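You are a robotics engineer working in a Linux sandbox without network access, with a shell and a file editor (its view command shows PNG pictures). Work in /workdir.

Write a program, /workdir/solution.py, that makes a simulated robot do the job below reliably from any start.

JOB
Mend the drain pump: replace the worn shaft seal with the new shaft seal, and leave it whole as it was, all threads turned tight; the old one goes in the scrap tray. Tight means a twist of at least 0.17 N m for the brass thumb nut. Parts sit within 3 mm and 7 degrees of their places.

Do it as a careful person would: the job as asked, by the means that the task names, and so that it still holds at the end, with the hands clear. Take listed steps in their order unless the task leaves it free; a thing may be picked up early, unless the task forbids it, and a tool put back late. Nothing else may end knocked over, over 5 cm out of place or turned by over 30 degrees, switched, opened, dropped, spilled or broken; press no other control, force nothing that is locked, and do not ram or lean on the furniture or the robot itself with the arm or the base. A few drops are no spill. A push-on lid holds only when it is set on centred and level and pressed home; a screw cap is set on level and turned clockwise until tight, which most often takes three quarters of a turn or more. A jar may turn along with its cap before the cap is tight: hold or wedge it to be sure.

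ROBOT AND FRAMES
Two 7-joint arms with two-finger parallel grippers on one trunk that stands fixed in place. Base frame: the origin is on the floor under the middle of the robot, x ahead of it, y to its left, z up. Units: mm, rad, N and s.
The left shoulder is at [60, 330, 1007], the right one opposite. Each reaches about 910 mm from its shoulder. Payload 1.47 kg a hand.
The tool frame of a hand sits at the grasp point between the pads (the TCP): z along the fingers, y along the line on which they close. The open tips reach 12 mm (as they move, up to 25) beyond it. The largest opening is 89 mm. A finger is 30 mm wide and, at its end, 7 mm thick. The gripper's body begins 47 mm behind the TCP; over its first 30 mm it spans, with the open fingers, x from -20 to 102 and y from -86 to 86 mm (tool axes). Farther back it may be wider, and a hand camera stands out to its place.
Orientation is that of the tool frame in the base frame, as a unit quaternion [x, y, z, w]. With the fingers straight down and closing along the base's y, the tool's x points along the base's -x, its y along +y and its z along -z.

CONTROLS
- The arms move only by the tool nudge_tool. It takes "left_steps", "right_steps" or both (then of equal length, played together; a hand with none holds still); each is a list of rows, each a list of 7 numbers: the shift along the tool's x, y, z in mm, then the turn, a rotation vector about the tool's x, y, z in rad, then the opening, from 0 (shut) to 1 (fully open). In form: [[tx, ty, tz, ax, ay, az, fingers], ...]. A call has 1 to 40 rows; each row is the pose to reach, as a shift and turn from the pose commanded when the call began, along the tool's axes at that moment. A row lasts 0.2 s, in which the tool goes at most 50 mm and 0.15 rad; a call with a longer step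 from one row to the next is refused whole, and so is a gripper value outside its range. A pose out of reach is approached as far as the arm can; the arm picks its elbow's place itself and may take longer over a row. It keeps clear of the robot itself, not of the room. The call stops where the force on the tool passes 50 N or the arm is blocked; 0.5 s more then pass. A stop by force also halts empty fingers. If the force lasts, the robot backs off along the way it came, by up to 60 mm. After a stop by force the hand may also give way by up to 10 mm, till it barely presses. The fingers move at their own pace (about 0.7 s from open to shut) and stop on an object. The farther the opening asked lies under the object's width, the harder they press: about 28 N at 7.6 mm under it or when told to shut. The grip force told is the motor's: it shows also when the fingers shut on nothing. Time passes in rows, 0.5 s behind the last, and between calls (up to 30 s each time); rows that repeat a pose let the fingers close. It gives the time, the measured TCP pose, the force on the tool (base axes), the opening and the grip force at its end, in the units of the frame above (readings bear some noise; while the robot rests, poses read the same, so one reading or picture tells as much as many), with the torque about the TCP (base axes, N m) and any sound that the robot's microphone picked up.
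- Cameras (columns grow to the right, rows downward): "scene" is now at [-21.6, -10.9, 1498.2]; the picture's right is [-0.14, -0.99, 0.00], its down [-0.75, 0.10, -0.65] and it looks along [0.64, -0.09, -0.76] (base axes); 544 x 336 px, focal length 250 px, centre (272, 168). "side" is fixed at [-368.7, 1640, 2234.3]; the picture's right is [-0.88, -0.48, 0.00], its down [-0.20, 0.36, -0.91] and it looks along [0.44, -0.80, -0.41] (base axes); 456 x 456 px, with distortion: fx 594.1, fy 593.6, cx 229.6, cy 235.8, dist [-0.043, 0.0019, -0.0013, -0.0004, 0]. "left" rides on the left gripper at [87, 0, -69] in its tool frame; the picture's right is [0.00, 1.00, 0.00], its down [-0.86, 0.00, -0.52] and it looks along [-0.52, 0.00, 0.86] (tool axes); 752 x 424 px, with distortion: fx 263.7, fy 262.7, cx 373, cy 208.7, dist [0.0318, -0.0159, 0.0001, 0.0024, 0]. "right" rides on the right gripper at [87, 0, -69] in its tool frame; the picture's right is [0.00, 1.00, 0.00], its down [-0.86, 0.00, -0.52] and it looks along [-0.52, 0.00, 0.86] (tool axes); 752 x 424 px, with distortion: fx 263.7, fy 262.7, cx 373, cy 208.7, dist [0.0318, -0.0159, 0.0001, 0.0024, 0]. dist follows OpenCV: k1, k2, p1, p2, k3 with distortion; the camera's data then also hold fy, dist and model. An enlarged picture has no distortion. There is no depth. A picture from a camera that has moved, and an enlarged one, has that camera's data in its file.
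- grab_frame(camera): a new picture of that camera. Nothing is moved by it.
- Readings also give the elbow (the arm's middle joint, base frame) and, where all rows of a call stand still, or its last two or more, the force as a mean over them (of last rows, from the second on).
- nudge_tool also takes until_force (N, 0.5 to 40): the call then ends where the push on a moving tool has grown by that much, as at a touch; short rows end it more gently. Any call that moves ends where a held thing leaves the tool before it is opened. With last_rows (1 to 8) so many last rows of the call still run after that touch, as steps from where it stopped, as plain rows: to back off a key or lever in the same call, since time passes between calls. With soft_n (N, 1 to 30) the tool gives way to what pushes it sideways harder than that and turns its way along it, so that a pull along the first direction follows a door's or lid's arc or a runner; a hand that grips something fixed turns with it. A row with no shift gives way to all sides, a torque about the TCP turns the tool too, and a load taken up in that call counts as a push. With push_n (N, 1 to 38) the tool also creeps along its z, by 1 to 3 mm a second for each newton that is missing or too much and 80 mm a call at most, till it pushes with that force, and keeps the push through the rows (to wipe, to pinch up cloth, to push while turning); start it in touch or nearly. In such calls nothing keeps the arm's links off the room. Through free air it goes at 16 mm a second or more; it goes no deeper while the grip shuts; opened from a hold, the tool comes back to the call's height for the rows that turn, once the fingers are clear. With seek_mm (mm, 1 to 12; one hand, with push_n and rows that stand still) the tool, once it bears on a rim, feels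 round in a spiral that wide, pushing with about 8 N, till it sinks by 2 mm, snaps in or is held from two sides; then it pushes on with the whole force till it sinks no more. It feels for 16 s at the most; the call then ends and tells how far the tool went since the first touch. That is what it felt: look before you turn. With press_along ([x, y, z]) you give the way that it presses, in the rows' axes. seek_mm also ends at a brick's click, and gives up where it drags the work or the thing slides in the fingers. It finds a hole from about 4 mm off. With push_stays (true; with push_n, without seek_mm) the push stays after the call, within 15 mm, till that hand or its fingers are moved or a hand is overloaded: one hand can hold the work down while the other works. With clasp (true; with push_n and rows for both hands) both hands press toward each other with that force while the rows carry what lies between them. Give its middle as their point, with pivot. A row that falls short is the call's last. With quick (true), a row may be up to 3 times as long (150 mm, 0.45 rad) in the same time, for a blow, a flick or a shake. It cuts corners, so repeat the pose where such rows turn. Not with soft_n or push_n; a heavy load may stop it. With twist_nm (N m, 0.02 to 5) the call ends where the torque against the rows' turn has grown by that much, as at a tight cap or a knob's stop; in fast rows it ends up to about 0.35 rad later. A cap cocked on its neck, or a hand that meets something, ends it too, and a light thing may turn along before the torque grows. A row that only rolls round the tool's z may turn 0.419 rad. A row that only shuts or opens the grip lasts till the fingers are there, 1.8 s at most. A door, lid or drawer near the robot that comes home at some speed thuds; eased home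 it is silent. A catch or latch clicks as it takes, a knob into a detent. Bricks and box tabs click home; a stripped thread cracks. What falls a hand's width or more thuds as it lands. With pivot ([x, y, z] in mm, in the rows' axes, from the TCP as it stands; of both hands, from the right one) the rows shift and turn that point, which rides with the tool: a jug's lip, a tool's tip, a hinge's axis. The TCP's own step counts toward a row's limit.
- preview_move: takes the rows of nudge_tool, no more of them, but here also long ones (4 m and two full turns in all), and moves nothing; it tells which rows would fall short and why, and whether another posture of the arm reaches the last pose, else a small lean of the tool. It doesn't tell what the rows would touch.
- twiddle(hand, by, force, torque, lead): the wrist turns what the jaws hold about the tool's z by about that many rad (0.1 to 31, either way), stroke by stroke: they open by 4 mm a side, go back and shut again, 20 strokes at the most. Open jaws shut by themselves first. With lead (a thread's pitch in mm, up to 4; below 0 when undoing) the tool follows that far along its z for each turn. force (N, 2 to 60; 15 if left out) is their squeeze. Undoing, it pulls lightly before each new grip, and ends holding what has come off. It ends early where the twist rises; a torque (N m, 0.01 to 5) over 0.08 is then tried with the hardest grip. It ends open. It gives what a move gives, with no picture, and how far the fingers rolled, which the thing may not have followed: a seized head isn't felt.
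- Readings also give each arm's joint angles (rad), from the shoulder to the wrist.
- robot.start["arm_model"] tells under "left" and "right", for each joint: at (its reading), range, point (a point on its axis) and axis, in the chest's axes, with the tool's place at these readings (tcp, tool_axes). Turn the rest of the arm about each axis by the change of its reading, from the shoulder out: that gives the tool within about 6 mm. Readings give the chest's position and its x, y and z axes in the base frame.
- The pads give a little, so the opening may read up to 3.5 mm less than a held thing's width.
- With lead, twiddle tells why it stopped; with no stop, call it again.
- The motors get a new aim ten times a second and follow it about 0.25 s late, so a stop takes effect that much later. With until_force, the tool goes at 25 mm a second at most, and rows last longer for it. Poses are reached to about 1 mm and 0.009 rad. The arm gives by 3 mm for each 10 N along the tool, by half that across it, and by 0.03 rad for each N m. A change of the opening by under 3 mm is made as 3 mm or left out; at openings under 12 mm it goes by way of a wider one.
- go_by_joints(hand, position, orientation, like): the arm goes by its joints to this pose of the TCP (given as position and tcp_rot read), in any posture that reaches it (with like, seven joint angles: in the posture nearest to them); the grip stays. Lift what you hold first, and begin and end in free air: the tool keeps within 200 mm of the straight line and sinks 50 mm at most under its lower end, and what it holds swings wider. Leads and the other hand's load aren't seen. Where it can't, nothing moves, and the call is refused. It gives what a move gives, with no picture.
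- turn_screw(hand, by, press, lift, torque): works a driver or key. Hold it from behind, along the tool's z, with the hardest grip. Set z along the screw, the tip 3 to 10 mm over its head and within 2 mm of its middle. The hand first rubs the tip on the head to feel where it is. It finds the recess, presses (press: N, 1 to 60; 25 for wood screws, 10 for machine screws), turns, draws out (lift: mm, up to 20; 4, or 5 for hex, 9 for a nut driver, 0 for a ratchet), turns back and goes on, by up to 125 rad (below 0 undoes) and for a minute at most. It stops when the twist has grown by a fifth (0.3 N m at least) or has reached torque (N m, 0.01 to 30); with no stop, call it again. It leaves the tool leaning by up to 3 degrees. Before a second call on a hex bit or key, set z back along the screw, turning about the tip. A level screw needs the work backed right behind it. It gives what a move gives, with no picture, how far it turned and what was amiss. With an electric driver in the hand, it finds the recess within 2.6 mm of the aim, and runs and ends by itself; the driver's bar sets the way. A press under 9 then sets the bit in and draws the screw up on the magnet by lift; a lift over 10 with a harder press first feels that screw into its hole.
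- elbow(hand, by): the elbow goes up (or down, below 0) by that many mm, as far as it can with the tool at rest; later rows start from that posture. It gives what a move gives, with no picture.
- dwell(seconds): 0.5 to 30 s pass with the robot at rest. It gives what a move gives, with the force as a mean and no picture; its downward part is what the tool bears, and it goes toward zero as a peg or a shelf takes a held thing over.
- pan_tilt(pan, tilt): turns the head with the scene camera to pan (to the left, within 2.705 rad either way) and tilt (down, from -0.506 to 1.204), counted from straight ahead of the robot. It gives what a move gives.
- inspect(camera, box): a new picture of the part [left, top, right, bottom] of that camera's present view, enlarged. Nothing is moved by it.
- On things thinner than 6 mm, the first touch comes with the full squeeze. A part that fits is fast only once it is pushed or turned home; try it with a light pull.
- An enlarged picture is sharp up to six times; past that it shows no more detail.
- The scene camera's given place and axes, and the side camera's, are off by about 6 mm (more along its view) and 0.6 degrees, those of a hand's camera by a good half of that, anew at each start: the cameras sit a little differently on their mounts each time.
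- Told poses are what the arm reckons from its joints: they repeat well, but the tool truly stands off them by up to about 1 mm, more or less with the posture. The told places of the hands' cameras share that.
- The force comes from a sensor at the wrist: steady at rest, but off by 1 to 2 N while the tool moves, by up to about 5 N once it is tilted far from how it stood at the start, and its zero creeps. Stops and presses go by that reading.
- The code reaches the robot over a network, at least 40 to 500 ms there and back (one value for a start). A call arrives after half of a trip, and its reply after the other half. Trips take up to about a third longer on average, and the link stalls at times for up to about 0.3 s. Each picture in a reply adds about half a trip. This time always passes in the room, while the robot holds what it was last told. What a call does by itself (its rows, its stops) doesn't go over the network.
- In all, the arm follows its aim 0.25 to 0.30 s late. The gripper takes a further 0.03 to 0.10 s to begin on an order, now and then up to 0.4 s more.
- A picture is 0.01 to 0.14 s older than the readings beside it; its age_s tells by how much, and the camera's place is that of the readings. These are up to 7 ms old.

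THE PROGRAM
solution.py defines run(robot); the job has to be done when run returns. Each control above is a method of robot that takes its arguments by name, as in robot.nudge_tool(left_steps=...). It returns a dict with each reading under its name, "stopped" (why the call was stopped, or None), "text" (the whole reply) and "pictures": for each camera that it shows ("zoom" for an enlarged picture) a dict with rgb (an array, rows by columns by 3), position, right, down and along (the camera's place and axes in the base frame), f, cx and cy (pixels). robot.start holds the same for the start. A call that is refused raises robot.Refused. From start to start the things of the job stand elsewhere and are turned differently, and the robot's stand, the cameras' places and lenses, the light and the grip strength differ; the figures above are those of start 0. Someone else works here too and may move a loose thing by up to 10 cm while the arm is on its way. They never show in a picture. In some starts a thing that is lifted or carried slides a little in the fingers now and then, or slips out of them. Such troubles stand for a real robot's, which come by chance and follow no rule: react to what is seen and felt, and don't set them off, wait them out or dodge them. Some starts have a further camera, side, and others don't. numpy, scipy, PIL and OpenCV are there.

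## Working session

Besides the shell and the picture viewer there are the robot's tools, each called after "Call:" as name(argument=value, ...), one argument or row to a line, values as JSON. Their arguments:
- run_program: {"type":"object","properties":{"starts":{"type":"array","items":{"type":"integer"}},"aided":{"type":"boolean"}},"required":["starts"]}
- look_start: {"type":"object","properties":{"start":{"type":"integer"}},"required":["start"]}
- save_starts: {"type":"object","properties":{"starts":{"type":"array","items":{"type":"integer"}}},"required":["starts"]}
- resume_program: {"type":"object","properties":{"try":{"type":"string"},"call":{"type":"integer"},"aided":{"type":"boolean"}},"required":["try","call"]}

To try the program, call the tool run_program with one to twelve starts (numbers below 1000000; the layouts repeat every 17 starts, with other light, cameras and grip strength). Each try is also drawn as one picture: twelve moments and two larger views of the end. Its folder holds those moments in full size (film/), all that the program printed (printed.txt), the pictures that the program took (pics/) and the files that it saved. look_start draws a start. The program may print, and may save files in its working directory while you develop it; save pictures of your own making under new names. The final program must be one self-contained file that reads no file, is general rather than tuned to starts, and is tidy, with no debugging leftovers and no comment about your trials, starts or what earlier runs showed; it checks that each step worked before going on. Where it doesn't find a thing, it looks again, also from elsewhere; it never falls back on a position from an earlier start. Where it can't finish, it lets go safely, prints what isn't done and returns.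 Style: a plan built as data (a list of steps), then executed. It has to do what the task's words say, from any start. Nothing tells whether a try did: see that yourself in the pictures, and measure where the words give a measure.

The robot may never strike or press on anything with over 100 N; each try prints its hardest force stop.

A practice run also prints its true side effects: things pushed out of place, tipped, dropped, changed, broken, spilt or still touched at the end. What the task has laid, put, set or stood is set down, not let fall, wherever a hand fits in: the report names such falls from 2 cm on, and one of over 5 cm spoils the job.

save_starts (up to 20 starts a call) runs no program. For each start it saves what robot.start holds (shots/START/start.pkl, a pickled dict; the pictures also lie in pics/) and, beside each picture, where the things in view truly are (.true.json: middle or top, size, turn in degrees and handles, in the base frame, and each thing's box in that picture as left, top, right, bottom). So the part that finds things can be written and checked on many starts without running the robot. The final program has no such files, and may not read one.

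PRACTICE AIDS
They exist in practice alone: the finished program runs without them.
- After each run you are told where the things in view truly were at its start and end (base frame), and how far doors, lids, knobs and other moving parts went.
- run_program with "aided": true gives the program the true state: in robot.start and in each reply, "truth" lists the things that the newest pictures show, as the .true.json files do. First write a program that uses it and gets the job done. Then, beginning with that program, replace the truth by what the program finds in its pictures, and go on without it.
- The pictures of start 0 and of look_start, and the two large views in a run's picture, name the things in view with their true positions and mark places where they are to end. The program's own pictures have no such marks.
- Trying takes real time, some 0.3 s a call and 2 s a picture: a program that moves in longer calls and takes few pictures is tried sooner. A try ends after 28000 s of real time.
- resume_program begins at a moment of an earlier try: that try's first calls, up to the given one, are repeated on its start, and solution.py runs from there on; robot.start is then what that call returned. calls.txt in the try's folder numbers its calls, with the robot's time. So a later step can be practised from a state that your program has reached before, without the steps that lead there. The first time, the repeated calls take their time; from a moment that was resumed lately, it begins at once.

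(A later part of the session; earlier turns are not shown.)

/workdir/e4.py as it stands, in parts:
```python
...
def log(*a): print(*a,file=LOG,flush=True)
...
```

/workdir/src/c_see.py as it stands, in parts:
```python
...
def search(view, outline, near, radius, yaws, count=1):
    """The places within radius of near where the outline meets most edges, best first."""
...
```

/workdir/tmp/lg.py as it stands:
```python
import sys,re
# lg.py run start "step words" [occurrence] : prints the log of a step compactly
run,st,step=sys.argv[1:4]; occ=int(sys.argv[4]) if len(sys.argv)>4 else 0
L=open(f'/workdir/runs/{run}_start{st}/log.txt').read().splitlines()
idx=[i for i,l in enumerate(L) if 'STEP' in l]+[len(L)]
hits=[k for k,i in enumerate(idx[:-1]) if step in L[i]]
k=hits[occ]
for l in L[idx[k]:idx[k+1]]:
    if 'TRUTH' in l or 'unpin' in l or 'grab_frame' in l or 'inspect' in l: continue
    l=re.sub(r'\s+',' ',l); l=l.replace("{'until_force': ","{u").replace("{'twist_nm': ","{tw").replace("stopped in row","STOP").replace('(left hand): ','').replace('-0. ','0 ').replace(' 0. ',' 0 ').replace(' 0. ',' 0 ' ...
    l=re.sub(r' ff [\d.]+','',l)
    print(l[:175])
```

```bash
cd /workdir && python3 tmp/lg.py 017 1 "screw on far nut" | tail -75 | cut -c1-150 | awk 'NR<22 || NR>52'; python3 tmp/lg.py 017 1 "tighten far nut" | tail -22;  python3 tmp/lg.py 017 4 "tighten left nut" | tail -22
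```

```text
 1257.8 #764 l 6 [6.91 -6.39 3.41 -0.45 0 1.69 0.14] {tw'0.15', 'quick': 'True'} p [770.6 138.3 866.6] F [-0.86 -2.47 1.05] Tz 0.01 w 24.4 roll -57 
 1259.0 #765 l 2 [0.32 -0.02 -1.25 0 0 0 0.38] p [770.6 138.4 867.3] F [-0.26 0.13 0.05] Tz 0.0 w 34.3 roll -57 
 1261.5 #766 l 7 [7.31 6.32 1.96 0.45 0 -1.69 0.14] {'quick': 'True'} p [767.7 128.3 868.] F [2.94 -1.07 0.55] Tz 0.03 w 24.8 roll 50 
 1263.5 #767 l 6 [6.9 -6.35 3.4 -0.45 0 1.69 0.14] {tw'0.15', 'quick': 'True'} p [770.6 138.2 866.8] F [0.44 -2.07 2.65] Tz 0.01 w 24.8 roll -57 
 1264.7 #768 l 2 [0.29 -0.01 -1.2 0 0 0 0.38] p [770.6 138.3 866.6] F [-0.26 0.33 0.35] Tz -0.01 w 33.7 roll -57 
 1267.0 #769 l 7 [7.3 6.3 1.96 0.45 0 -1.69 0.14] {'quick': 'True'} p [767.9 128.5 867.4] F [-0.66 -0.77 1.35] Tz 0.04 w 24.8 roll 50 
 1269.0 #770 l 6 [6.87 -6.34 3.4 -0.45 0 1.69 0.14] {tw'0.15', 'quick': 'True'} p [770.8 138.4 866.1] F [3.14 -2.47 1.15] Tz 0.03 w 24.8 roll -56 
 1270.1 #771 l 2 [0.29 -0.02 -1.28 0 0 0 0.38] p [770.4 138.5 867.1] F [0.04 0.13 0.35] Tz -0.02 w 34.0 roll -56 
 1272.2 #772 l 6 [7.36 6.33 1.97 0.45 0 -1.69 0.14] {'quick': 'True'} p [768.7 129.1 867.7] F [2.54 0.73 1.05] Tz 0.02 w 24.8 roll 50 
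 1274.1 #773 l 6 [6.91 -6.4 3.41 -0.45 0 1.69 0.14] {tw'0.15', 'quick': 'True'} p [771. 137.1 866.7] F [3.24 -2.07 1.75] Tz 0.01 w 24.8 roll -56 
 1275.3 #774 l 2 [0.3 -0.03 -1.14 0 0 0 0.38] p [770.1 138.9 866.6] F [-0.06 0.43 0.25] Tz -0.02 w 33.7 roll -56 
 1277.5 #775 l 6 [7.47 6.39 1.99 0.45 0 -1.69 0.14] {'quick': 'True'} p [768.9 128.9 867.7] F [2.94 0.23 0.95] Tz 0.02 w 24.4 roll 50 
 1279.4 #776 l 6 [6.99 -6.51 3.43 -0.45 0 1.69 0.14] {tw'0.15', 'quick': 'True'} p [770.8 137.4 866.6] F [2.54 -1.67 3.15] Tz 0.01 w 24.4 roll -56 
 1280.5 #777 l 2 [0.39 -0.05 -1.15 0 0 0 0.38] p [770.1 138.6 866.2] F [0.04 0.33 -0.15] Tz -0.02 w 34.3 roll -56 
 1283.1 #778 l 7 [7.45 6.32 2. 0.45 0 -1.69 0.14] {'quick': 'True'} p [767.9 128.2 866.9] F [-0.16 -1.27 1.95] Tz 0.04 w 24.8 roll 50 
 1285.1 #779 l 6 [6.91 -6.49 3.41 -0.45 0 1.69 0.14] {tw'0.15', 'quick': 'True'} p [770.3 138.2 866.] F [0.74 -2.17 2.85] Tz -0.03 w 24.8 roll -56 
 1286.2 #780 l 2 [0.35 -0.08 -1.18 0 0 0 0.38] p [770.2 138.4 865.6] F [-0.16 0.33 0.45] Tz -0.02 w 34.0 roll -56 
 1288.5 #781 l 7 [7.39 6.29 1.99 0.45 0 -1.69 0.14] {'quick': 'True'} p [768.6 128.8 865.4] F [3.54 -0.07 0.05] Tz -0.02 w 24.8 roll 51 
 1290.5 #782 l 6 [6.88 -6.45 3.4 -0.45 0 1.69 0.14] {tw'0.15', 'quick': 'True'} p [770.7 137.4 864.6] F [1.34 -0.87 0.75] Tz -0.02 w 24.8 roll -56 
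 1291.6 #783 l 2 [0.33 -0.07 -1.25 0 0 0 0.38] p [770.9 138.5 865.6] F [-0.26 0.13 0.25] Tz -0.01 w 34.0 roll -56 
 1293.9 #784 l 7 [7.25 6.38 1.94 0.45 0 -1.69 0.14] {'quick': 'True'} p [768.7 129. 866.1] F [3.54 -0.07 0.45] Tz 0.0 w 24.8 roll 51 
 1352.9 #816 l 2 [0.34 0 -1.06 0 0 0 0.38] p [770.2 139.2 862.3] F [-0.16 0.33 0.25] Tz -0.01 w 34.0 roll -56 
 1355.2 #817 l 7 [7.49 6.47 2. 0.45 0 -1.69 0.14] {'quick': 'True'} p [767.5 128.1 863.2] F [0.44 -1.57 0.35] Tz 0.01 w 24.8 roll 51 
 1357.2 #818 l 6 [7.06 -6.51 3.45 -0.45 0 1.69 0.14] {tw'0.15', 'quick': 'True'} p [770.5 138.9 862.4] F [0.04 -1.07 2.15] Tz -0.01 w 24.8 roll -56 
 1358.3 #819 l 2 [0.46 -0.02 -1.25 0 0 0 0.38] p [771. 138.5 862.6] F [-0.06 0.13 0.25] Tz -0.02 w 34.0 roll -56 
 1360.5 #820 l 6 [7.22 6.4 1.93 0.45 0 -1.69 0.14] {'quick': 'True'} p [768.3 128.8 863.9] F [3.34 0.33 1.45] Tz 0.03 w 24.8 roll 50 
 1362.4 #821 l 6 [6.96 -6.25 3.41 -0.45 0 1.69 0.14] {tw'0.15', 'quick': 'True'} p [770.9 137.8 863.] F [2.54 -0.57 2.85] Tz 0.11 w 24.8 roll -56 
 1363.5 #822 l 2 [0.34 0.06 -1.43 0 0 0 0.38] p [770.5 138.7 862.3] F [0.04 0.23 0.25] Tz -0.02 w 33.7 roll -56 
 1365.6 #823 l 6 [7.35 6.39 1.97 0.45 0 -1.69 0.14] {'quick': 'True'} p [767.8 128.4 863.2] F [-0.16 0.03 2.35] Tz 0.0 w 24.4 roll 51 
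 1367.0 #824 l 6 [6.97 -6.39 3.42 -0.45 0 1.69 0.14] {tw'0.15', 'quick': 'True'} p [766.8 131. 862.7] F [2.14 -1.37 0.75] Tz -0.26 w 24.4 roll 29 STOP
 1368.1 #825 l 2 [0.12 -0.13 0.31 0 0 0 0.38] p [767.6 130.5 862.4] F [0.04 0.33 0.05] Tz 0.0 w 34.3 roll 30 
 1370.5 #826 l 3 [0.6 -3.13 0.15 -0.13 0 0.5 0.14] {'quick': 'True'} p [767.1 134.3 862.6] F [0.04 2.03 0.45] Tz -0.05 w 24.4 roll -3 
 1372.1 #827 l 3 [0. 0 0 0 0 0 0.38] p [766.9 133.3 863.2] F [0.21 0.68 0] Tz -0.03 w 34.3 roll -3 
 1372.1 > touch_top [773.25 132.71 847.9] 12 6 12 3 (164.54,15)
 1374.0 #828 l 2 [7.32 0.08 -27.53 0 0 0 0.38] p [766.5 133.5 891.5] F [0.04 0.33 0.25] Tz -0.02 w 34.3 roll -2 
 1375.2 #829 l 2 [-0.12 -0.64 0.21 0 0 0 0.14] p [767.6 134.4 890.7] F [-0.06 0.33 0.25] Tz -0.01 w 11.6 roll -2 
 1376.3 #830 l 2 [-0.92 0.04 2.77 0 0 0 0.14] p [767.6 134.7 888.] F [-0.06 0.63 0.55] Tz -0.02 w 11.6 roll -2 
 1377.8 #831 l 3 [0. 0 0 0 0 0 0.14] p [767.5 134.7 888.1] F [-0.21 0.71 0.5] Tz -0.02 w 11.6 roll -2 
 1380.3 #832 l 8 [-4.67 0.01 17.4 0 0 0 0.14] {u'3'} p [767.1 134.7 873.9] F [-0.35 -0.08 0.35] Tz -0.01 w 11.6 roll -3 STOP 8 F changed by as much as
 1381.7 #833 l 3 [-0.39 0 1.45 0 0 0 0.14] p [767.2 134.6 873.9] F [-0.16 0.02 1.28] Tz -0.02 w 11.6 roll -3 
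 1383.0 #834 l 3 [-0.35 0.01 1.09 0 0 0 0.14] p [767.2 134.7 873.8] F [-1.2 0.35 3.89] Tz -0.02 w 11.6 roll -3 
 1383.0 < touch_top [773.25 132.71 847.9] 12 6 12 3 (164.54,15) = -2.13
 1384.3 #835 l 3 [0.7 -0.22 -2.45 0 0 0 0.14] p [767. 134.7 873.9] F [-0.17 0.05 1.09] Tz -0.03 w 11.6 roll -3 
 1385.5 #836 l 2 [4.43 -0.01 -16.52 0 0 0 0.14] p [767.5 134.8 890.9] F [-0.05 -0.28 0.05] Tz -0.02 w 11.6 roll -3 
 1449.2 < fit locate_pump from Place([718.04 134.78 739.9],-0.68) by [0.35 -0.46 0] 0.04 share 0.44
 1449.2 < pump Place([718.39 134.32 739.9],-0.64)
 1449.2 < nut_stroke far nut = (15,50)
 1449.2 > grip left far nut Place([773.39 133.7 831.9],-0.64) 164.62 15
 1451.3 #880 l 4 [64. -2.09 33.14 -0.03 0.26 0.26 0.38] p [766.9 135.8 891.4] F [0.14 0.18 -0.2] Tz -0.03 w 34.0 roll -1 
 1452.4 #881 l 2 [-1.73 0.11 6.94 0 0 0 0.38] p [766.8 135.8 883.8] F [0.44 0.18 -0.1] Tz -0.03 w 34.0 roll -1 
 1453.8 #882 l 3 [0. 0 0 0 0 0 0.38] p [766.9 135.8 883.8] F [0.49 0.09 -0.07] Tz -0.03 w 34.0 roll -1 
 1455.7 #883 l 6 [-5.43 0.08 20.77 0 0 0 0.38] {u'6'} p [767.1 135.1 862.1] F [-0.65 -0.11 0.27] Tz -0.02 w 34.0 roll -1 
 1457.2 #884 l 3 [0. 0 0 0 0 0 0.] p [766.7 134.4 862.5] F [-0.82 -0.96 0.4] Tz 0.04 w 24.4 roll -1 
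 1457.2 < grip left far nut Place([773.39 133.7 831.9],-0.64) 164.62 15 = True
 1458.6 #885 l 2 [0 0 0 0 0 0 0.38] p [766.9 135.5 862.5] F [-0.35 -0.21 0.07] Tz -0.02 w 34.3 roll -1 
 1460.3 #886 l 4 [2.08 4.86 0.56 0.22 0 -0.81 0.14] {'quick': 'True'} p [767.3 128.8 862.1] F [-0.55 -1.51 0.17] Tz 0.03 w 24.8 roll 50 
 1461.6 #887 l 3 [0. 0 0 0 0 0 0.] p [767.3 128.8 862.1] F [-0.43 -2.24 0.23] Tz -0.02 w 24.8 roll 50 
 1469.5 #888 l 37 [6.97 -6.49 1.87 -0.43 0 1.62 0] {tw'0.35', 'quick': 'False'} p [767.4 136.2 862.] F [-0.65 -1.81 0.07] Tz -0.02 w 24.4 roll -16 STOP 25 the torque grew by t
 1471.2 #889 l 2 [0.1 -0.69 -0.42 0.01 0 0 0.38] p [767.2 137. 861.8] F [-0.35 -0.31 -0.13] Tz -0.02 w 33.7 roll -16 
 1473.9 #890 l 5 [3.46 5.92 0.93 0.28 0 -1.04 0.14] {'quick': 'True'} p [768. 129.2 862.6] F [0.25 -1.81 1.37] Tz 0.05 w 24.4 roll 51 
 1475.2 #891 l 3 [0. 0 0 0 0 0 0.] p [768. 129.2 862.6] F [-0.33 -2.41 2.16] Tz 0.14 w 24.4 roll 51 
 1476.2 #892 l 37 [7.18 -6.8 1.93 -0.43 0 1.62 0] {tw'0.23', 'quick': 'False'} p [768.2 129.6 862.5] F [0.65 -1.81 1.07] Tz -0.07 w 24.4 roll 50 STOP 2 the torque grew by the 
 1478.2 #893 l 2 [0.07 -0.78 0.09 0.01 0 0 0.38] p [767.9 129.1 863.5] F [-0.45 -0.51 0.07] Tz 0.0 w 33.7 roll 50 
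 1479.9 #894 l 4 [1.69 -5.17 0.47 -0.21 0 0.79 0.14] {'quick': 'True'} p [766.6 134.6 862.5] F [2.25 -0.51 0.37] Tz 0.0 w 24.8 roll -0 
 1481.5 #895 l 3 [0. 0 0 0 0 0 0.38] p [766.6 134.5 862.5] F [0.23 0 0.35] Tz -0.04 w 34.0 roll -0 
 1482.6 #896 l 2 [7.19 -0.08 -26.93 0 0 0 0.38] p [766.5 134.5 890.8] F [-0.55 -0.01 0.37] Tz -0.03 w 34.0 roll -0 
 1258.8 #706 l 4 [-8.32 -49.61 32.84 0 0 0.27 0.38] p [592.4 180.7 890.9] F [-0.07 -0.21 0.18] Tz 0.02 w 33.9 roll -16 
 1260.0 #707 l 2 [0.12 -0.2 10.1 0 0 0 0.38] p [592.7 182. 880.1] F [-0.17 0.29 -0.12] Tz 0.0 w 33.9 roll -17 
 1261.4 #708 l 3 [0. 0 0 0 0 0 0.38] p [592.8 181.8 880.3] F [-0.3 0.33 0.17] Tz 0.0 w 33.9 roll -17 
 1263.3 #709 l 6 [0.15 0.2 21.37 0 0 0 0.38] {u'6'} p [593.3 180.8 859.3] F [0.33 -0.34 0.11] Tz 0.0 w 33.9 roll -18 
 1264.9 #710 l 3 [0. 0 0 0 0 0 0.] p [593.5 180.9 859.3] F [0.28 0.42 0.18] Tz -0.03 w 24.8 roll -18 
 1264.9 < grip left left nut Place([592.9 181.19 831.6],0.02) 164.40 0 = True
 1266.1 #711 l 2 [0 0 0 0 0 0 0.38] p [593.5 181. 859.4] F [-0.07 -0.14 -0.09] Tz 0.01 w 33.6 roll -18 
 1268.3 #712 l 4 [0 0 0 0 0 -1.15 0.14] p [592.6 181.5 859.] F [-0.67 1.06 -0.09] Tz 0.03 w 24.5 roll 42 
 1269.7 #713 l 3 [0. 0 0 0 0 0 0.] p [592.7 181.5 859.] F [-1.93 1.58 0.41] Tz -0.05 w 24.5 roll 42 
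 1270.8 #714 l 37 [0. 0 0 0 0 1.68 0] {tw'0.38'} p [592.4 181.1 858.7] F [-0.87 1.26 -0.29] Tz -0.09 w 24.5 roll 41 STOP 2 the torque grew by the amount asked; the comm
 1272.0 #715 l 2 [0.39 0.31 -0.4 0 0 0 0.38] p [593.2 181.5 859.6] F [0.13 -0.24 -0.39] Tz 0.01 w 34.3 roll 41 
 1273.8 #716 l 2 [0 0 0 0 0 -0.13 0.14] p [592.8 181.4 859.3] F [0.93 -0.74 -0.09] Tz 0.01 w 24.5 roll 48 
 1275.2 #717 l 3 [0. 0 0 0 0 0 0.] p [592.8 181.4 859.3] F [-0.31 -0.64 0.32] Tz -0.16 w 24.5 roll 47 
 1286.3 #718 l 37 [0. 0 0 0 0 1.68 0] {tw'0.49'} p [593.2 180.8 858.1] F [-1.07 -0.54 -0.49] Tz 0.19 w 24.1 roll -39 
 1287.5 #719 l 2 [-0.02 0.24 0.28 0 0 0 0.38] p [593.2 181. 859.1] F [0.13 -0.34 -0.39] Tz 0.0 w 33.9 roll -39 
 1289.9 #720 l 5 [0 0 0 0 0 -1.52 0.14] p [593.2 181.8 858.7] F [-0.67 1.26 -0.69] Tz 0.01 w 24.5 roll 40 
 1291.2 #721 l 3 [0. 0 0 0 0 0 0.] p [593.2 181.8 858.7] F [-2.01 1.48 0.47] Tz 0.09 w 24.5 roll 40 
 1292.3 #722 l 37 [0. 0 0 0 0 1.68 0] {tw'0.24'} p [593. 181.4 858.4] F [-0.57 0.96 -0.39] Tz -0.07 w 24.5 roll 40 STOP 2 the torque grew by the amount asked; the comm
 1294.0 #723 l 2 [-0.22 0.06 -0.7 0 0 0 0.38] p [592.6 181.4 859.3] F [0.23 -0.34 -0.29] Tz 0.0 w 34.3 roll 40 
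 1296.0 #724 l 3 [0. 0 0 0 0 0.7 0.14] p [592.4 181.4 859.6] F [-2.07 0.06 1.21] Tz -0.15 w 24.8 roll 3 
 1297.6 #725 l 3 [0. 0 0 0 0 0 0.38] p [592.4 181.4 859.6] F [-0.28 -0.15 0.07] Tz 0.01 w 33.9 roll 4 
 1298.9 #726 l 2 [0.02 -0.04 -31.39 0 0 0 0.38] p [592.7 181.8 891.3] F [0.23 0.16 -0.49] Tz 0.0 w 33.9 roll 6 
```

```bash
cd /workdir && cat > tmp/nuts.py <<'E'
import sys,re
run=sys.argv[1]
for st in sys.argv[2:]:
    L=open(f'/workdir/runs/{run}_start{st}/log.txt').read().splitlines(); print('==',st); last=None; step=''
    for l in L:
        if 'STEP' in l: step=l.split('STEP')[1].split('call')[0].strip()
        if 'TRUTH' in l and ('screw on' in step or 'tighten' in step or 'finish' in step or 'unscrew' in step):
            n=re.findall(r'nut \[(-?\d+), (-?\d+), (\d+)\] y(-?\d+)',l); n=sorted((int(a),int(b),int(c),int(d)) for a,b,c,d in n if int(c)>800)
            key=[(c,d) for a,b,c,d in sorted(n,key=lambda t:(t[0]>min(x[0] for x in n)+30,-t[1]))]
            if key!=last and 'unscrew' not in step: print('   before/in',step,key)
            last=key
        if 'twist_nm' in l and ('tighten' in step or 'stopped' in l):
            m=re.search(r"twist_nm': '([\d.]+)'.* Tz (-?[\d.]+) .*roll (-?\d+) ?(stopped in row \d+)?",l); print('        ',step[:18],m.groups())
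E
python3 tmp/nuts.py 017 0 4 7
```

```text
== 0
   before/in screw on left nut []
   before/in screw on left nut [(874, -151)]
         screw on left nut ('0.15', '-0.07', '-81', 'stopped in row 14')
   before/in screw on right nut [(840, -9)]
   before/in screw on right nut [(840, -9), (874, -148)]
         screw on right nut ('0.15', '-0.12', '-58', 'stopped in row 12')
   before/in screw on far nut [(840, -9), (840, 9)]
   before/in screw on far nut [(840, -9), (840, 9), (870, -134)]
         screw on far nut ('0.15', '-0.19', '61', 'stopped in row 3')
   before/in tighten left nut [(840, -9), (840, 9), (840, -73)]
         tighten left nut ('0.29', '-0.17', '28', 'stopped in row 8')
         tighten left nut ('0.29', '-0.18', '28', 'stopped in row 9')
         tighten right nut ('0.23', '-0.23', '17', 'stopped in row 13')
         tighten right nut ('0.39', '-0.1', '38', 'stopped in row 4')
   before/in tighten far nut [(840, -9), (840, -5), (840, -73)]
         tighten far nut ('0.31', '-0.14', '16', 'stopped in row 15')
         tighten far nut ('0.34', '-0.16', '46', 'stopped in row 3')
   before/in finish [(840, -9), (840, -5), (840, -85)]
== 4
   before/in screw on left nut []
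   before/in screw on left nut [(874, -153)]
         screw on left nut ('0.15', '-0.17', '-89', 'stopped in row 14')
   before/in screw on right nut [(840, -23)]
   before/in screw on right nut [(840, -23), (874, -150)]
         screw on right nut ('0.15', '-0.11', '-22', 'stopped in row 10')
   before/in screw on far nut [(840, -22), (840, 56)]
   before/in screw on far nut [(840, -22), (840, 56), (874, -151)]
         screw on far nut ('0.15', '-0.12', '-44', 'stopped in row 12')
   before/in tighten left nut [(840, -22), (840, 56), (840, 28)]
         tighten left nut ('0.38', '-0.09', '41', 'stopped in row 2')
         tighten left nut ('0.49', '0.19', '-39', None)
         tighten left nut ('0.24', '-0.07', '40', 'stopped in row 2')
   before/in tighten right nut [(840, -23), (840, 56), (840, 28)]
         tighten right nut ('0.30', '-0.08', '5', 'stopped in row 17')
         tighten right nut ('0.36', '-0.06', '30', 'stopped in row 7')
   before/in tighten far nut [(840, -23), (840, 13), (840, 28)]
         tighten far nut ('0.40', '-0.2', '23', 'stopped in row 11')
         tighten far nut ('0.23', '-0.06', '20', 'stopped in row 12')
   before/in finish [(840, -23), (840, 13), (840, 10)]
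== 7
   before/in screw on left nut []
   before/in screw on left nut [(875, -153)]
         screw on left nut ('0.15', '-0.05', '-89', 'stopped in row 14')
   before/in screw on right nut [(840, -26)]
   before/in screw on right nut [(840, -26), (873, -145)]
         screw on right nut ('0.15', '-0.05', '-24', 'stopped in row 10')
   before/in screw on far nut [(840, -24), (840, 51)]
   before/in screw on far nut [(840, -24), (840, 51), (870, -41)]
         screw on far nut ('0.15', '-0.18', '-55', 'stopped in row 6')
   before/in tighten left nut [(840, -24), (840, 51), (840, 13)]
         tighten left nut ('0.28', '0.01', '26', 'stopped in row 9')
         tighten left nut ('0.23', '-0.17', '27', 'stopped in row 9')
         tighten right nut ('0.30', '-0.06', '11', 'stopped in row 15')
         tighten right nut ('0.32', '-0.14', '42', 'stopped in row 3')
   before/in tighten far nut [(840, -24), (840, 11), (840, 13)]
         tighten far nut ('0.32', '-0.03', '27', 'stopped in row 10')
         tighten far nut ('0.35', '0.22', '-52', None)
         tighten far nut ('0.23', '-0.07', '50', 'stopped in row 2')
   before/in finish [(840, -24), (840, 11), (840, -7)]
```

```bash
cd /workdir && ls e*.py; grep -n "twist\|twiddle" e4.py e5.py | head -20; for r in 014 015 016; do echo "=== $r"; wc -l runs/${r}_start0/printed.txt; done; cut -c1-170 runs/016_start0/printed.txt | head -70
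```

```text
e1.py
e2.py
e3.py
e4.py
e5.py
e4.py:40:        r=L.raw(rows,twist_nm=0.12); st(L,'stroke %d'%k)
e5.py:36:            r=L.raw([[0,0,0,0,0,0.02*i,0] for i in range(1,41)],twist_nm=thr); st(L,'thr %.2f'%thr)
e5.py:40:    L.go(g=OP); r=L.call('twiddle',hand='left',by=1.0,force=30,torque=0.25,lead=1.0); short(r); L.sync(); st(L,'twiddle'); tr(robot)
=== 014
14 runs/014_start0/printed.txt
=== 015
3 runs/015_start0/printed.txt
=== 016
1 runs/016_start0/printed.txt
   >> fingers rolled: 0.262 | strokes: 2 | stopped: the twist at the wrist rose to the torque asked for
```

```bash
cd /workdir && ls runs/014_start0 runs/015_start0 runs/016_start0; cat e5.py; for r in 015 016; do echo "=== $r"; cut -c1-200 runs/${r}_start0/log.txt | tail -60; done
```

```text
runs/014_start0:
calls.txt
film
film.png
log.txt
pics
printed.txt
solution.py

runs/015_start0:
calls.txt
film
film.png
log.txt
pics
printed.txt
solution.py

runs/016_start0:
calls.txt
film
film.png
log.txt
pics
printed.txt
solution.py
LOG=open('log.txt','w')
def log(*a): print(*a,file=LOG,flush=True)
def mv(A,p,R=None,g=None,**k):
    p=np.array(p,float)
    for i in range(3):
        r=A.go(p,R,g,**k)
        if r['stopped'] or np.linalg.norm(A.p-p)<1.8: return
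        log('   resync',A.p-p); A.sync()
def pick(A,xy,z,op,Q=None):
    mv(A,[*xy,max(A.ap[2],z+50)],Q,g=op/88.8); mv(A,[*xy,z+20]); A.go([*xy,z],step=15,until_force=8); A.go(g=0,hold=2); log('grip',A.p,A.w,A.F)
def ease(L,zero,force,zmin,gain=0.35):
    for k in range(30):
        F=L.F-zero
        log('   ease',L.S['last']['time'],'cmd',L.ap,'p',L.p,'F',F,'T',L.T,L.w,[l for l in L.S['last']['text'].split('\n') if 'sound' in l or 'heard' in l])
        if F[2]>force-1 or L.p[2]<zmin: break
        L.go(L.ap+[*np.clip(gain*F[:2],-1.5,1.5),-min(4,max(1,(force-F[2])/1.6))],hold=2)
def insert(robot,L,P,ztop,zseat,force,name):
    mv(L,[*L.ap[:2],ztop+12]); mv(L,[*P,ztop+12]); L.go([*P,ztop+2],hold=2); zero=L.F
    r=L.go([*P,zseat-4],step=3,until_force=3,hold=0); log(name,'first',L.p,L.F-zero)
    if r['stopped']: L.ap=np.array([*P,L.p[2]])
    ease(L,zero,force,zseat-4)
    L.go(L.p+[0,0,-1],hold=2); log('unloaded',L.p,L.F)
    L.go(g=(L.w+12)/88.8,hold=1); log('open',L.p,L.F); mv(L,[*L.ap[:2],900]); truth(robot,name,'motor',cam='left')
OP,SH=34/88.8,16/88.8
def extra(L): return [l for l in L.S['last']['text'].split('\n') if 'heard' in l or 'stopped' in l]
def st(L,tag): log(tag,L.S['last']['time'],'cmd',L.ap,'p',L.p,'F',L.F,'T',L.T,'w',L.w,'ff',L.S['last']['left_finger_force'],'j7',L.j7,extra(L))
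def tr(robot):
    t=robot.grab_frame(camera='left')['truth']; log('      ',[(a['centre'],a['yaw'],a['tilt']) for a in t if ('nut' in a['name'] and a['centre'][2]>800) or 'motor' in a['name'] or 'cover' in a['name']])
def run(robot):
    S={'last':robot.start}
    L=Arm(robot,'left',S); P=np.array([662.5,30.6])
    mv(L,[639.2,80.8,858.5],step=15)
    for thr in (0.1,0.15,0.2,0.25,0.3,0.4,0.5,0.7):
        L.go(g=OP); L.roll(np.degrees(1.5-L.j7)+0.01); L.go(g=0,hold=2); st(L,'grip')
        for k in range(2):
            r=L.raw([[0,0,0,0,0,0.02*i,0] for i in range(1,41)],twist_nm=thr); st(L,'thr %.2f'%thr)
            if r['stopped']: break
        tr(robot)
        if 'crack' in r['text']: break
    L.go(g=OP); r=L.call('twiddle',hand='left',by=1.0,force=30,torque=0.25,lead=1.0); short(r); L.sync(); st(L,'twiddle'); tr(robot)
=== 015
press 587.8 cmd [639.2  80.6 862.4] p [639.2  80.6 864.4] F [-1.16  0.57  2.68] T [ 0.03 -0.02  0.  ] w 24.8 ff 28.1 j7 2.838 []
stroke 0 592.8 cmd [639.2  80.6 862.4] p [639.5  80.7 863.5] F [ 2.45 -0.18  0.76] T [ 0.04 -0.06  0.01] w 24.8 ff 28.2 j7 -2.896 []
stroke 1 602.7 cmd [639.2  80.6 861.5] p [639.   80.8 860.9] F [-0.16  0.35 -0.87] T [ 0.   -0.08 -0.02] w 24.8 ff 22.5 j7 -2.887 []
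stroke 2 612.7 cmd [639.2  80.6 860.6] p [639.1  80.9 861.2] F [ 0.   -0.56  0.05] T [-0.01 -0.07 -0.02] w 24.8 ff 22.1 j7 -2.892 []
stroke 3 624.2 cmd [639.2  80.6 859.7] p [639.1  80.8 858.9] F [-0.21  0.04 -1.03] T [ 0.   -0.03 -0.02] w 24.8 ff 27.8 j7 -2.89 []
stroke 4 634.0 cmd [639.19  80.6  858.8 ] p [639.4  80.8 859.5] F [-0.27  0.02  1.94] T [ 0.05 -0.04  0.01] w 24.8 ff 22.0 j7 -2.892 []
stroke 5 644.9 cmd [639.19  80.61 857.9 ] p [639.2  80.8 857.4] F [-0.26 -0.14 -0.92] T [ 0.02 -0.06 -0.01] w 24.8 ff 27.0 j7 -2.883 []
stroke 6 652.9 cmd [638.5  80.2 857.7] p [638.5  80.2 857.7] F [-0.5  0.4 -1. ] T [ 0.01 -0.05 -0.18] w 24.0 ff 27.5 j7 -1.173 ['stopped in row 12 (left hand): the torque grew by the amount asked; the
[([502.0, 277.0, 748.0], -65.0, [740.0, 756.0]), ([639.0, 81.0, 840.0], -49.0, [832.0, 848.0]), ([496.0, 219.0, 748.0], -107.0, [740.0, 756.0])]
tight 0 660.7 cmd [638.5  80.2 857.7] p [638.6  79.9 857.2] F [-0.41 -0.06  1.88] T [ 0.1  -0.07  0.08] w 24.8 ff 27.8 j7 2.274 []
tight 1 662.0 cmd [638.5  80.2 857.7] p [638.6  79.9 857.2] F [-0.22 -0.31 -0.04] T [-0.01 -0.02  0.09] w 24.8 ff 27.7 j7 2.231 []
tight 2 663.2 cmd [638.5  80.2 857.7] p [638.5  80.  857.2] F [-0.48 -0.23 -0.48] T [ 0.01 -0.04  0.09] w 24.8 ff 27.3 j7 2.19 []
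[([639.0, 81.0, 840.0], -56.0), ([662.0, 31.0, 792.0], -90.0)]
tight 3 664.6 cmd [638.5  80.2 857.7] p [638.5  80.  857.2] F [-0.59 -0.26 -0.62] T [ 0.09 -0.07  0.1 ] w 24.8 ff 27.5 j7 2.154 []
tight 4 665.8 cmd [638.5  80.2 857.7] p [638.5  80.  857.2] F [-0.64 -0.07 -0.66] T [ 0.03 -0.03  0.11] w 24.8 ff 27.3 j7 2.112 []
tight 5 667.0 cmd [638.5  80.2 857.7] p [638.4  80.  857.2] F [-0.76 -0.08 -0.63] T [-0.01 -0.08  0.1 ] w 24.8 ff 27.4 j7 2.073 []
[([639.0, 81.0, 840.0], -63.0), ([662.0, 31.0, 792.0], -90.0)]
tight 6 668.4 cmd [638.5  80.2 857.7] p [638.4  80.  857.2] F [-0.79 -0.03 -0.75] T [ 0.   -0.04  0.1 ] w 24.8 ff 27.6 j7 2.032 []
tight 7 669.6 cmd [638.5  80.2 857.7] p [638.4  80.  857.2] F [-0.7  -0.08 -0.7 ] T [ 0.02 -0.04  0.11] w 24.8 ff 27.7 j7 1.995 []
tight 8 670.9 cmd [638.5  80.2 857.7] p [638.3  80.1 857.2] F [-0.79  0.1  -0.78] T [ 0.02 -0.11  0.13] w 24.8 ff 27.5 j7 1.955 []
[([639.0, 81.0, 840.0], -70.0), ([662.0, 31.0, 792.0], -90.0)]
tight 9 672.2 cmd [638.5  80.2 857.7] p [638.3  80.1 857.2] F [-0.77  0.07 -0.61] T [-0.02 -0.09  0.11] w 24.8 ff 28.0 j7 1.913 []
tight 10 673.4 cmd [638.5  80.2 857.7] p [638.3  80.1 857.2] F [-0.72 -0.01 -0.88] T [-0.02 -0.02  0.11] w 24.8 ff 27.6 j7 1.876 []
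tight 11 674.7 cmd [638.5  80.2 857.7] p [638.2  80.1 857.1] F [-0.56  0.09 -0.71] T [ 0.   -0.04  0.12] w 24.8 ff 28.0 j7 1.834 []
[([639.0, 81.0, 840.0], -77.0), ([662.0, 31.0, 792.0], -90.0)]
tight 12 676.0 cmd [638.5  80.2 857.7] p [638.2  80.2 857.1] F [-0.55  0.03 -0.8 ] T [-0.01 -0.05  0.12] w 24.8 ff 27.9 j7 1.796 []
tight 13 677.2 cmd [638.5  80.2 857.7] p [638.2  80.2 857.1] F [-0.71  0.07 -0.93] T [-0.01 -0.07  0.12] w 24.8 ff 27.6 j7 1.756 []
tight 14 678.5 cmd [638.5  80.2 857.7] p [638.2  80.2 857.1] F [-0.71 -0.13 -0.83] T [ 0.02 -0.08  0.13] w 24.8 ff 28.3 j7 1.712 []
[([639.0, 81.0, 840.0], -84.0), ([662.0, 31.0, 792.0], -90.0)]
tight 15 679.8 cmd [638.5  80.2 857.7] p [638.1  80.3 857.1] F [-0.7  -0.1  -0.76] T [-0.01 -0.03  0.13] w 24.8 ff 27.1 j7 1.677 []
open 681.1 cmd [638.5  80.2 857.7] p [638.1  80.2 857.1] F [-0.48 -0.06 -0.73] T [ 0.   -0.04  0.  ] w 33.6 ff 0.1 j7 1.677 []
[([639.0, 81.0, 840.0], -85.0), ([662.0, 31.0, 792.0], -90.0)]
=== 016
grip 687.0 cmd [639.2  80.8 858.5] p [639.3  81.2 858.2] F [-0.52 -0.02 -0.8 ] T [-0.01 -0.13  0.03] w 24.8 ff 28.1 j7 1.497 []
thr 0.10 689.9 cmd [639.4  81.3 858. ] p [639.4  81.3 858. ] F [-1.4  0.7 -0.6] T [-0.09 -0.09 -0.01] w 24.3 ff 27.6 j7 1.377 ['stopped in row 7 (left hand): the torque grew by the amount asked; the c
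       [([657.0, 31.0, 825.0], -90.0, 2), ([639.0, 81.0, 840.0], -85.0, 0), ([662.0, 31.0, 792.0], -90.0, 0)]
grip 693.6 cmd [639.4  81.3 858. ] p [639.4  81.3 858.1] F [-0.64  0.25 -0.51] T [-0.03 -0.05  0.  ] w 24.8 ff 28.0 j7 1.501 []
thr 0.15 694.6 cmd [639.5  81.4 858. ] p [639.5  81.4 858. ] F [-0.8  0.5 -0.6] T [-0.03 -0.13 -0.14] w 24.8 ff 28.7 j7 1.489 ['stopped in row 3 (left hand): the torque grew by the amount asked; the c
       [([657.0, 31.0, 825.0], -90.0, 2), ([639.0, 81.0, 840.0], -84.0, 0), ([662.0, 31.0, 792.0], -90.0, 0)]
grip 698.2 cmd [639.5  81.4 858. ] p [639.6  81.4 858.1] F [-0.6  -0.14 -0.64] T [-0.01 -0.11  0.  ] w 24.8 ff 28.6 j7 1.501 []
thr 0.20 701.4 cmd [639.9  81.5 858. ] p [639.9  81.5 858. ] F [-0.2  0.1 -1. ] T [-0.03  0.    0.03] w 24.0 ff 27.6 j7 1.361 ['stopped in row 8 (left hand): the torque grew by the amount asked; the c
       [([657.0, 31.0, 825.0], -90.0, 2), ([639.0, 81.0, 840.0], -84.0, 0), ([662.0, 31.0, 792.0], -90.0, 0)]
grip 705.1 cmd [639.9  81.5 858. ] p [639.8  81.6 857.8] F [-0.31  0.1  -0.61] T [ 0.04 -0.04  0.  ] w 24.8 ff 27.3 j7 1.503 []
thr 0.25 709.0 cmd [640.4  81.7 857.8] p [640.4  81.7 857.8] F [-0.4  0.  -0.8] T [-0.01 -0.09 -0.03] w 24.0 ff 28.5 j7 1.325 ['stopped in row 10 (left hand): the torque grew by the amount asked; the 
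       [([657.0, 31.0, 825.0], -90.0, 2), ([639.0, 81.0, 840.0], -85.0, 0), ([662.0, 31.0, 792.0], -90.0, 0)]
grip 712.6 cmd [640.4  81.7 857.8] p [640.4  82.  857.8] F [-0.87  0.41 -0.76] T [-0.02 -0.05  0.  ] w 24.8 ff 27.8 j7 1.501 []
thr 0.30 719.5 cmd [640.8  81.7 857.8] p [640.8  81.7 857.8] F [-0.7  0.4 -0.8] T [-0.02 -0.1  -0.1 ] w 24.3 ff 27.8 j7 1.222 ['stopped in row 16 (left hand): the torque grew by the amount asked; the 
       [([657.0, 31.0, 825.0], -90.0, 2), ([639.0, 81.0, 840.0], -89.0, 0), ([662.0, 31.0, 792.0], -90.0, 0)]
grip 723.1 cmd [640.8  81.7 857.8] p [640.8  82.1 858.2] F [-1.89  1.29 -0.2 ] T [ 0.03 -0.08 -0.01] w 24.8 ff 27.9 j7 1.497 []
thr 0.40 735.8 cmd [640.8  81.7 857.8] p [641.   80.6 858.1] F [-0.4 -3.1 -0.7] T [ 0.05 -0.07  0.04] w 24.8 ff 27.4 j7 0.705 []
thr 0.40 746.8 cmd [640.8  81.7 857.8] p [639.5  80.4 858. ] F [-3.  -3.5 -0.8] T [-0.05  0.06  0.21] w 24.0 ff 28.0 j7 -0.082 []
       [([657.0, 32.0, 825.0], -90.0, 2), ([639.0, 81.0, 840.0], -107.0, 0), ([662.0, 31.0, 792.0], -90.0, 0)]
grip 751.5 cmd [640.8  81.7 857.8] p [640.1  82.1 857.9] F [-1.92  1.13 -0.25] T [ 0.04 -0.03  0.05] w 24.0 ff 28.1 j7 1.485 []
thr 0.50 764.1 cmd [640.8  81.7 857.8] p [640.9  81.1 857.9] F [-0.4 -2.9 -0.7] T [-0.04 -0.09  0.29] w 24.3 ff 27.9 j7 0.693 []
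thr 0.50 772.7 cmd [640.8  81.7 857.8] p [639.7  80.5 857.4] F [-3.7 -2.9 -0.6] T [-0.02 -0.13  0.2 ] w 24.8 ff 27.6 j7 -0.105 []
       [([657.0, 32.0, 825.0], -90.0, 2), ([639.0, 81.0, 840.0], -120.0, 1), ([662.0, 31.0, 792.0], -90.0, 0)]
grip 777.0 cmd [640.8  81.7 857.8] p [640.4  82.1 858. ] F [-2.54  1.9  -0.21] T [ 0.04 -0.05  0.  ] w 24.8 ff 27.9 j7 1.496 []
thr 0.70 786.4 cmd [640.8  81.7 857.8] p [640.8  81.1 857.8] F [-0.2 -2.4 -0.6] T [-0.02 -0.06  0.17] w 24.3 ff 27.5 j7 0.698 []
thr 0.70 795.0 cmd [640.8  81.7 857.8] p [639.8  80.4 857.6] F [-2.9 -2.2 -0.8] T [-0.09 -0.06  0.29] w 24.8 ff 27.5 j7 -0.096 []
       [([657.0, 32.0, 825.0], -90.0, 2), ([639.0, 81.0, 840.0], -128.0, 1), ([662.0, 31.0, 792.0], -90.0, 0)]
twiddle 809.9 cmd [639.7  80.3 857.5] p [639.7  80.3 857.5] F [-0.86 -0.07 -0.88] T [-0.01 -0.18  0.  ] w 37.1 ff 0.0 j7 -0.471 ['stopped: the twist at the wrist rose to the torque asked for']
       [([657.0, 32.0, 826.0], -90.0, 2), ([639.0, 81.0, 840.0], -128.0, 1), ([662.0, 31.0, 792.0], -90.0, 0)]
```

```bash
cd /workdir && cat > tmp/nuts2.py <<'E'
import sys,re,numpy as np
run=sys.argv[1]
def nuts(l): return [(int(a),int(b),int(c),int(d)) for a,b,c,d in re.findall(r'nut \[(-?\d+), (-?\d+), (\d+)\] y(-?\d+)',l)]
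def named(l):
    m=re.search(r'back plate \[(-?\d+), (-?\d+)',l); x,y=int(m[1]),int(m[2]); o={}
    for a,b,c,d in nuts(l):
        if 835<c<850: o['far' if a>x+20 else 'left' if b>y else 'right']=d
    return o
for st in sys.argv[2:]:
    L=open(f'/workdir/runs/{run}_start{st}/log.txt').read().splitlines(); step=''; eng={}; hist={k:[] for k in('left','right','far')}; tilts=[]
    for i,l in enumerate(L):
        if 'STEP' in l: step=l.split('STEP')[1].split('call')[0].strip()
        if 'TRUTH' in l and re.match('screw on|tighten|finish',step) and 'back plate' in l:
            h=[n for n in nuts(l) if n[2]>860]
            if h: held=h[0][3]
            if 'STEP' in L[i-5] or 'STEP' in L[i-4] or 'STEP' in L[i-3] or 'STEP' in L[i-6]:
                for k,v in named(l).items(): hist[k].append((eng[k]-v+180)%360-180)
                tilts.append(re.search(r'cover \[[^]]*\] y-?\d+ t(\d+)',l)[1])
        if '> offer' in l and 'screw on' in step:
            v=np.array(re.search(r'\[([^]]*)\]',L[i-1])[1].split(),float)[3:6]; eng[step.split()[2]]=round(held-np.sign(v[2])*np.degrees(np.linalg.norm(v)))
    print(st,hist,'cover tilt',''.join(tilts))
E
python3 tmp/nuts2.py 017 0 1 3 4 5 6 7 10 11; grep -n "nut" runs/014_start0/log.txt | tail -5 | cut -c1-250; tail -22 runs/014_start0/log.txt | cut -c1-200; sed -n 20,60p e4.py
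```

```text
0 {'left': [18, 18, 18, 18, 18, 18], 'right': [2, 2, 2, 16, 16], 'far': [4, 4, 4, 16]} cover tilt 0100000
1 {'left': [43, 43, 43, 43, 43, 43], 'right': [-12, -12, -12, 14, 14], 'far': [9, 9, 9, 16]} cover tilt 0000000
3 {'left': [33, 32, 32, 32, 32, 32], 'right': [-7, -7, -7, 17, 17], 'far': [14, 14, 14, 18]} cover tilt 0200000
4 {'left': [45, 44, 44, 45, 45, 45], 'right': [-30, -30, -30, 13, 13], 'far': [0, 0, 0, 18]} cover tilt 0200000
5 {'left': [33, 33, 33, 33, 33, 33], 'right': [-5, -5, -5, 11, 11], 'far': [12, 12, 12, 13]} cover tilt 0100000
6 {'left': [21, 21, 20, 30, 30, 30], 'right': [12, 11, 11, 18, 18], 'far': [23, 23, 23, 24]} cover tilt 0000000
7 {'left': [43, 41, 41, 41, 41, 41], 'right': [-28, -28, -28, 12, 12], 'far': [-4, -4, -4, 16]} cover tilt 0200000
10 {'left': [33, 32, 32, 32, 32, 32], 'right': [-5, -5, -5, 13, 13], 'far': [11, 11, 11, 15]} cover tilt 0100000
11 {'left': [19, 19, 19, 19, 19, 19], 'right': [-1, -1, -1, 20, 20], 'far': [13, 13, 13, 16]} cover tilt 0000000
62:nut on [639.4  80.5 864.4] [-0.1  0.  -0.3] 2.838
open [662.4  30.9 830.9] [-0.61 -0.07  0.13]
grip [636.  159.2 767.2] 17.9 [-0.38 -0.08 -0.21]
cap first [662.7  31.  857. ] [-0.21 -0.2   0.56]
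   ease 537.3 cmd [662.5  30.6 857. ] p [662.7  31.  857. ] F [-0.21 -0.2   0.56] T [ 0.02 -0.06  0.  ] 17.9 []
   ease 538.5 cmd [662.43  30.53 853.  ] p [663.1  30.7 856.8] F [-1.31  0.86  5.56] T [ 0.05  0.02 -0.01] 17.9 []
   ease 539.7 cmd [661.97  30.83 849.  ] p [662.9  30.6 856.7] F [-1.97  2.3  10.92] T [ 0.06 -0.01  0.  ] 17.9 []
   ease 541.0 cmd [661.28  31.64 845.  ] p [662.4  31.  855.7] F [-1.27  1.75 14.87] T [0.04 0.04 0.02] 17.9 ['heard: snap']
   ease 542.2 cmd [660.83  32.25 841.79] p [662.4  31.  855.6] F [-1.64  2.03 18.42] T [0.1  0.05 0.  ] 17.9 []
   ease 543.4 cmd [660.26  32.96 840.79] p [662.4  31.1 855.4] F [-1.53  0.72 19.24] T [0.08 0.04 0.  ] 17.9 []
unloaded [662.7  30.9 855.4] [-0.55  0.46  2.15]
open [662.8  30.9 854.5] [-0.34 -0.04  0.01]
grip [696.  270.5 806.6] 33.9 [-0.39 -0.02 -0.22]
   resync [ 1.4  2.5 -0.1]
   resync [1.3 2.4 0. ]
cover first [662.4  30.4 860.8] [ 0.18 -0.04  1.73]
   ease 565.6 cmd [662.5  30.6 860.8] p [662.4  30.4 860.8] F [ 0.18 -0.04  1.73] T [ 0.05 -0.03 -0.02] 33.9 []
   ease 566.8 cmd [662.56  30.59 858.13] p [662.4  30.4 860.8] F [-0.44  0.48  4.48] T [ 0.03 -0.02 -0.01] 33.9 []
   ease 568.0 cmd [662.41  30.75 857.13] p [662.4  30.3 860.8] F [-0.78  0.8   5.91] T [0.09 0.03 0.  ] 33.9 []
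unloaded [662.4  30.3 860.8] [-0.25 -0.03  1.82]
open [662.2  30.4 859.9] [-0.39 -0.16 -0.21]
grip [495.3 160.1 766.7] 24.8 [-0.48 -0.04 -0.48]
nut on [639.4  80.5 864.4] [-0.1  0.  -0.3] 2.838
    if r['stopped']: L.ap=np.array([*P,L.p[2]])
    ease(L,zero,force,zseat-4)
    L.go(L.p+[0,0,-1],hold=2); log('unloaded',L.p,L.F)
    L.go(g=(L.w+12)/88.8,hold=1); log('open',L.p,L.F); mv(L,[*L.ap[:2],900]); truth(robot,name,'motor',cam='left')
OP,SH=34/88.8,16/88.8
def extra(L): return [l for l in L.S['last']['text'].split('\n') if 'heard' in l or 'stopped' in l]
def st(L,tag): log(tag,L.S['last']['time'],'cmd',L.ap,'p',L.p,'F',L.F,'T',L.T,'w',L.w,'ff',L.S['last']['left_finger_force'],'j7',L.j7,extra(L))
def run(robot):
    S={'last':robot.start}
    L=Arm(robot,'left',S); P=np.array([662.5,30.6])
    L.go(L.ap-[0,0,2],hold=2); st(L,'press')
    r=truth(robot,'nut',cam='left')
    done=False
    for k in range(9):
        rows=[]
        if k:
            dz=-0.9
            rows+=[[0,0,0,0,0,0,OP],[0,0,-dz,0,0,0,OP]]+L.roll_rows(0,330,dz,dz,OP)+[[0,0,-dz,0,0,-np.radians(330),SH]]
            L.raw(rows)
        rows=L.roll_rows(0,-330,0,0,SH); rows+=[rows[-1]]*2
        r=L.raw(rows,twist_nm=0.12); st(L,'stroke %d'%k)
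        if r['stopped']: break
    t=robot.grab_frame(camera='left')['truth']; log([(a['centre'],a['yaw'],a['foot_top_z']) for a in t if 'nut' in a['name']])
    if L.j7<-1:
        L.go(g=OP); L.roll(200); L.go(g=SH)
    for k in range(16):
        L.raw([[0,0,0,0,0,0.04,0]]*3); st(L,'tight %d'%k)
        if k%3==2:
            t=robot.grab_frame(camera='left')['truth']; log([(a['centre'],a['yaw']) for a in t if ('nut' in a['name'] and a['centre'][2]>800) or 'motor' in a['name']])
        if abs(L.T[2])>0.7: break
    L.go(g=OP); st(L,'open'); mv(L,L.ap+[0,0,40])
    t=robot.grab_frame(camera='left')['truth']; log([(a['centre'],a['yaw']) for a in t if ('nut' in a['name'] and a['centre'][2]>800) or 'motor' in a['name']])
```

```bash
cd /workdir && head -3 runs/015_start0/log.txt | cut -c1-400; cat runs/015_start0/printed.txt | cut -c1-400; cat runs/014_start0/printed.txt | cut -c1-330; grep -n "" runs/014_start0/solution.py | tail -22 | cut -c1-220; ls runs/015_start0/pics | head
```

```text
press 587.8 cmd [639.2  80.6 862.4] p [639.2  80.6 864.4] F [-1.16  0.57  2.68] T [ 0.03 -0.02  0.  ] w 24.8 ff 28.1 j7 2.838 []
stroke 0 592.8 cmd [639.2  80.6 862.4] p [639.5  80.7 863.5] F [ 2.45 -0.18  0.76] T [ 0.04 -0.06  0.01] w 24.8 ff 28.2 j7 -2.896 []
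stroke 1 602.7 cmd [639.2  80.6 861.5] p [639.   80.8 860.9] F [-0.16  0.35 -0.87] T [ 0.   -0.08 -0.02] w 24.8 ff 22.5 j7 -2.887 []
      T brass thumb nut [502.0, 277.0, 748.0] [25.0, 25.0, 16.0] -65.0 0
      T brass thumb nut [639.0, 81.0, 846.0] [25.0, 25.0, 16.0] -6.0 0
      T brass thumb nut [496.0, 219.0, 748.0] [25.0, 25.0, 16.0] -107.0 0
      T new shaft seal [663.0, 31.0, 796.0] [26.0, 26.0, 16.0] -113.0 0
      T pump motor [662.0, 31.0, 792.0] [156.0, 156.0, 104.0] -90.0 0
      T back plate [663.0, 31.0, 798.0] [92.0, 92.0, 20.0] -90.0 0
      T pump motor [662.0, 31.0, 792.0] [156.0, 156.0, 104.0] -90.0 0
      T impeller [663.0, 31.0, 818.0] [56.0, 56.0, 20.0] -90.0 0
      T impeller cap [636.0, 159.0, 746.0] [18.0, 18.0, 13.0] -90.0 0
      T pump motor [662.0, 31.0, 792.0] [156.0, 156.0, 104.0] -90.0 0
      T impeller cap [663.0, 31.0, 835.0] [18.0, 18.0, 13.0] -90.0 0
      T pump motor [663.0, 31.0, 792.0] [156.0, 156.0, 104.0] -90.0 0
      T pump cover [658.0, 30.0, 824.0] [116.0, 135.0, 60.0] -90.0 0
      T pump motor [663.0, 31.0, 792.0] [156.0, 156.0, 104.0] -90.0 0
      T brass thumb nut [502.0, 277.0, 748.0] [25.0, 25.0, 16.0] -65.0 0
      T brass thumb nut [639.0, 81.0, 846.0] [25.0, 25.0, 16.0] -6.0 0
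      T brass thumb nut [496.0, 219.0, 748.0] [25.0, 25.0, 16.0] -107.0 0
106:    mv(L,[*L.ap[:2],ztop+12]); mv(L,[*P,ztop+12]); L.go([*P,ztop+2],hold=2); zero=L.F
107:    r=L.go([*P,zseat-4],step=3,until_force=3,hold=0); log(name,'first',L.p,L.F-zero)
108:    if r['stopped']: L.ap=np.array([*P,L.p[2]])
109:    ease(L,zero,force,zseat-4)
110:    L.go(L.p+[0,0,-1],hold=2); log('unloaded',L.p,L.F)
111:    L.go(g=(L.w+12)/88.8,hold=1); log('open',L.p,L.F); mv(L,[*L.ap[:2],900]); truth(robot,name,'motor',cam='left')
112:def run(robot):
113:    S={'last':robot.start}
114:    L=Arm(robot,'left',S); R=Arm(robot,'right',S)
115:    P=np.array([662.5,30.6]); D=down(180)
116:    L.go([500,200,950])
117:    N=np.array([709,-82.0]); Q=down(21-180,12); off=-Q.apply([0,0,25])
118:    R.go([650,-150,950],down(-90),g=0.5); R.go(R=Q); R.go(np.array([*N,800])+off); R.go(np.array([*N,747.5])+off,step=20); R.go(g=0,hold=1)
119:    R.go(R.ap+[0,0,40]); R.go(np.array([600,-130,790])+off); R.go(np.array([545,-45,790])+off); R.go(np.array([545,-45,752])+off); R.go(np.array([545,-45,744])+off,step=1.5,until_force=2,hold=0); R.go(g=0.5); R.go(R.
120:    pick(L,(545,-45),770,45,D)
121:    insert(robot,L,P,841+30,788+30,20,'new shaft')
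122:    pick(L,(563,190),773,58); insert(robot,L,P,841+33,821,6,'plate')
123:    pick(L,(575,295),763.5,70); insert(robot,L,P,841+23.5,831.5,18,'impeller')
124:    pick(L,(636,159),766.5,31); insert(robot,L,P,841+26.5,854.5,20,'cap')
125:    pick(L,(696,270),807,49); insert(robot,L,P,844+67,861,6,'cover')
126:    pick(L,(496,161),767.5,37); xy=P+(-23,50)
127:    mv(L,[*L.ap[:2],885]); mv(L,[*xy,885]); L.roll(np.degrees(2.85-L.j7)); L.go([*xy,874]); L.go([*xy,858],step=2,until_force=2,hold=0); log('nut on',L.p,L.F,L.j7); truth(robot,'nut',cam='left')
370_left.json
370_left.png
372_left.json
372_left.png
388_left.json
388_left.png
395_left.json
395_left.png
399_left.json
399_left.png
```

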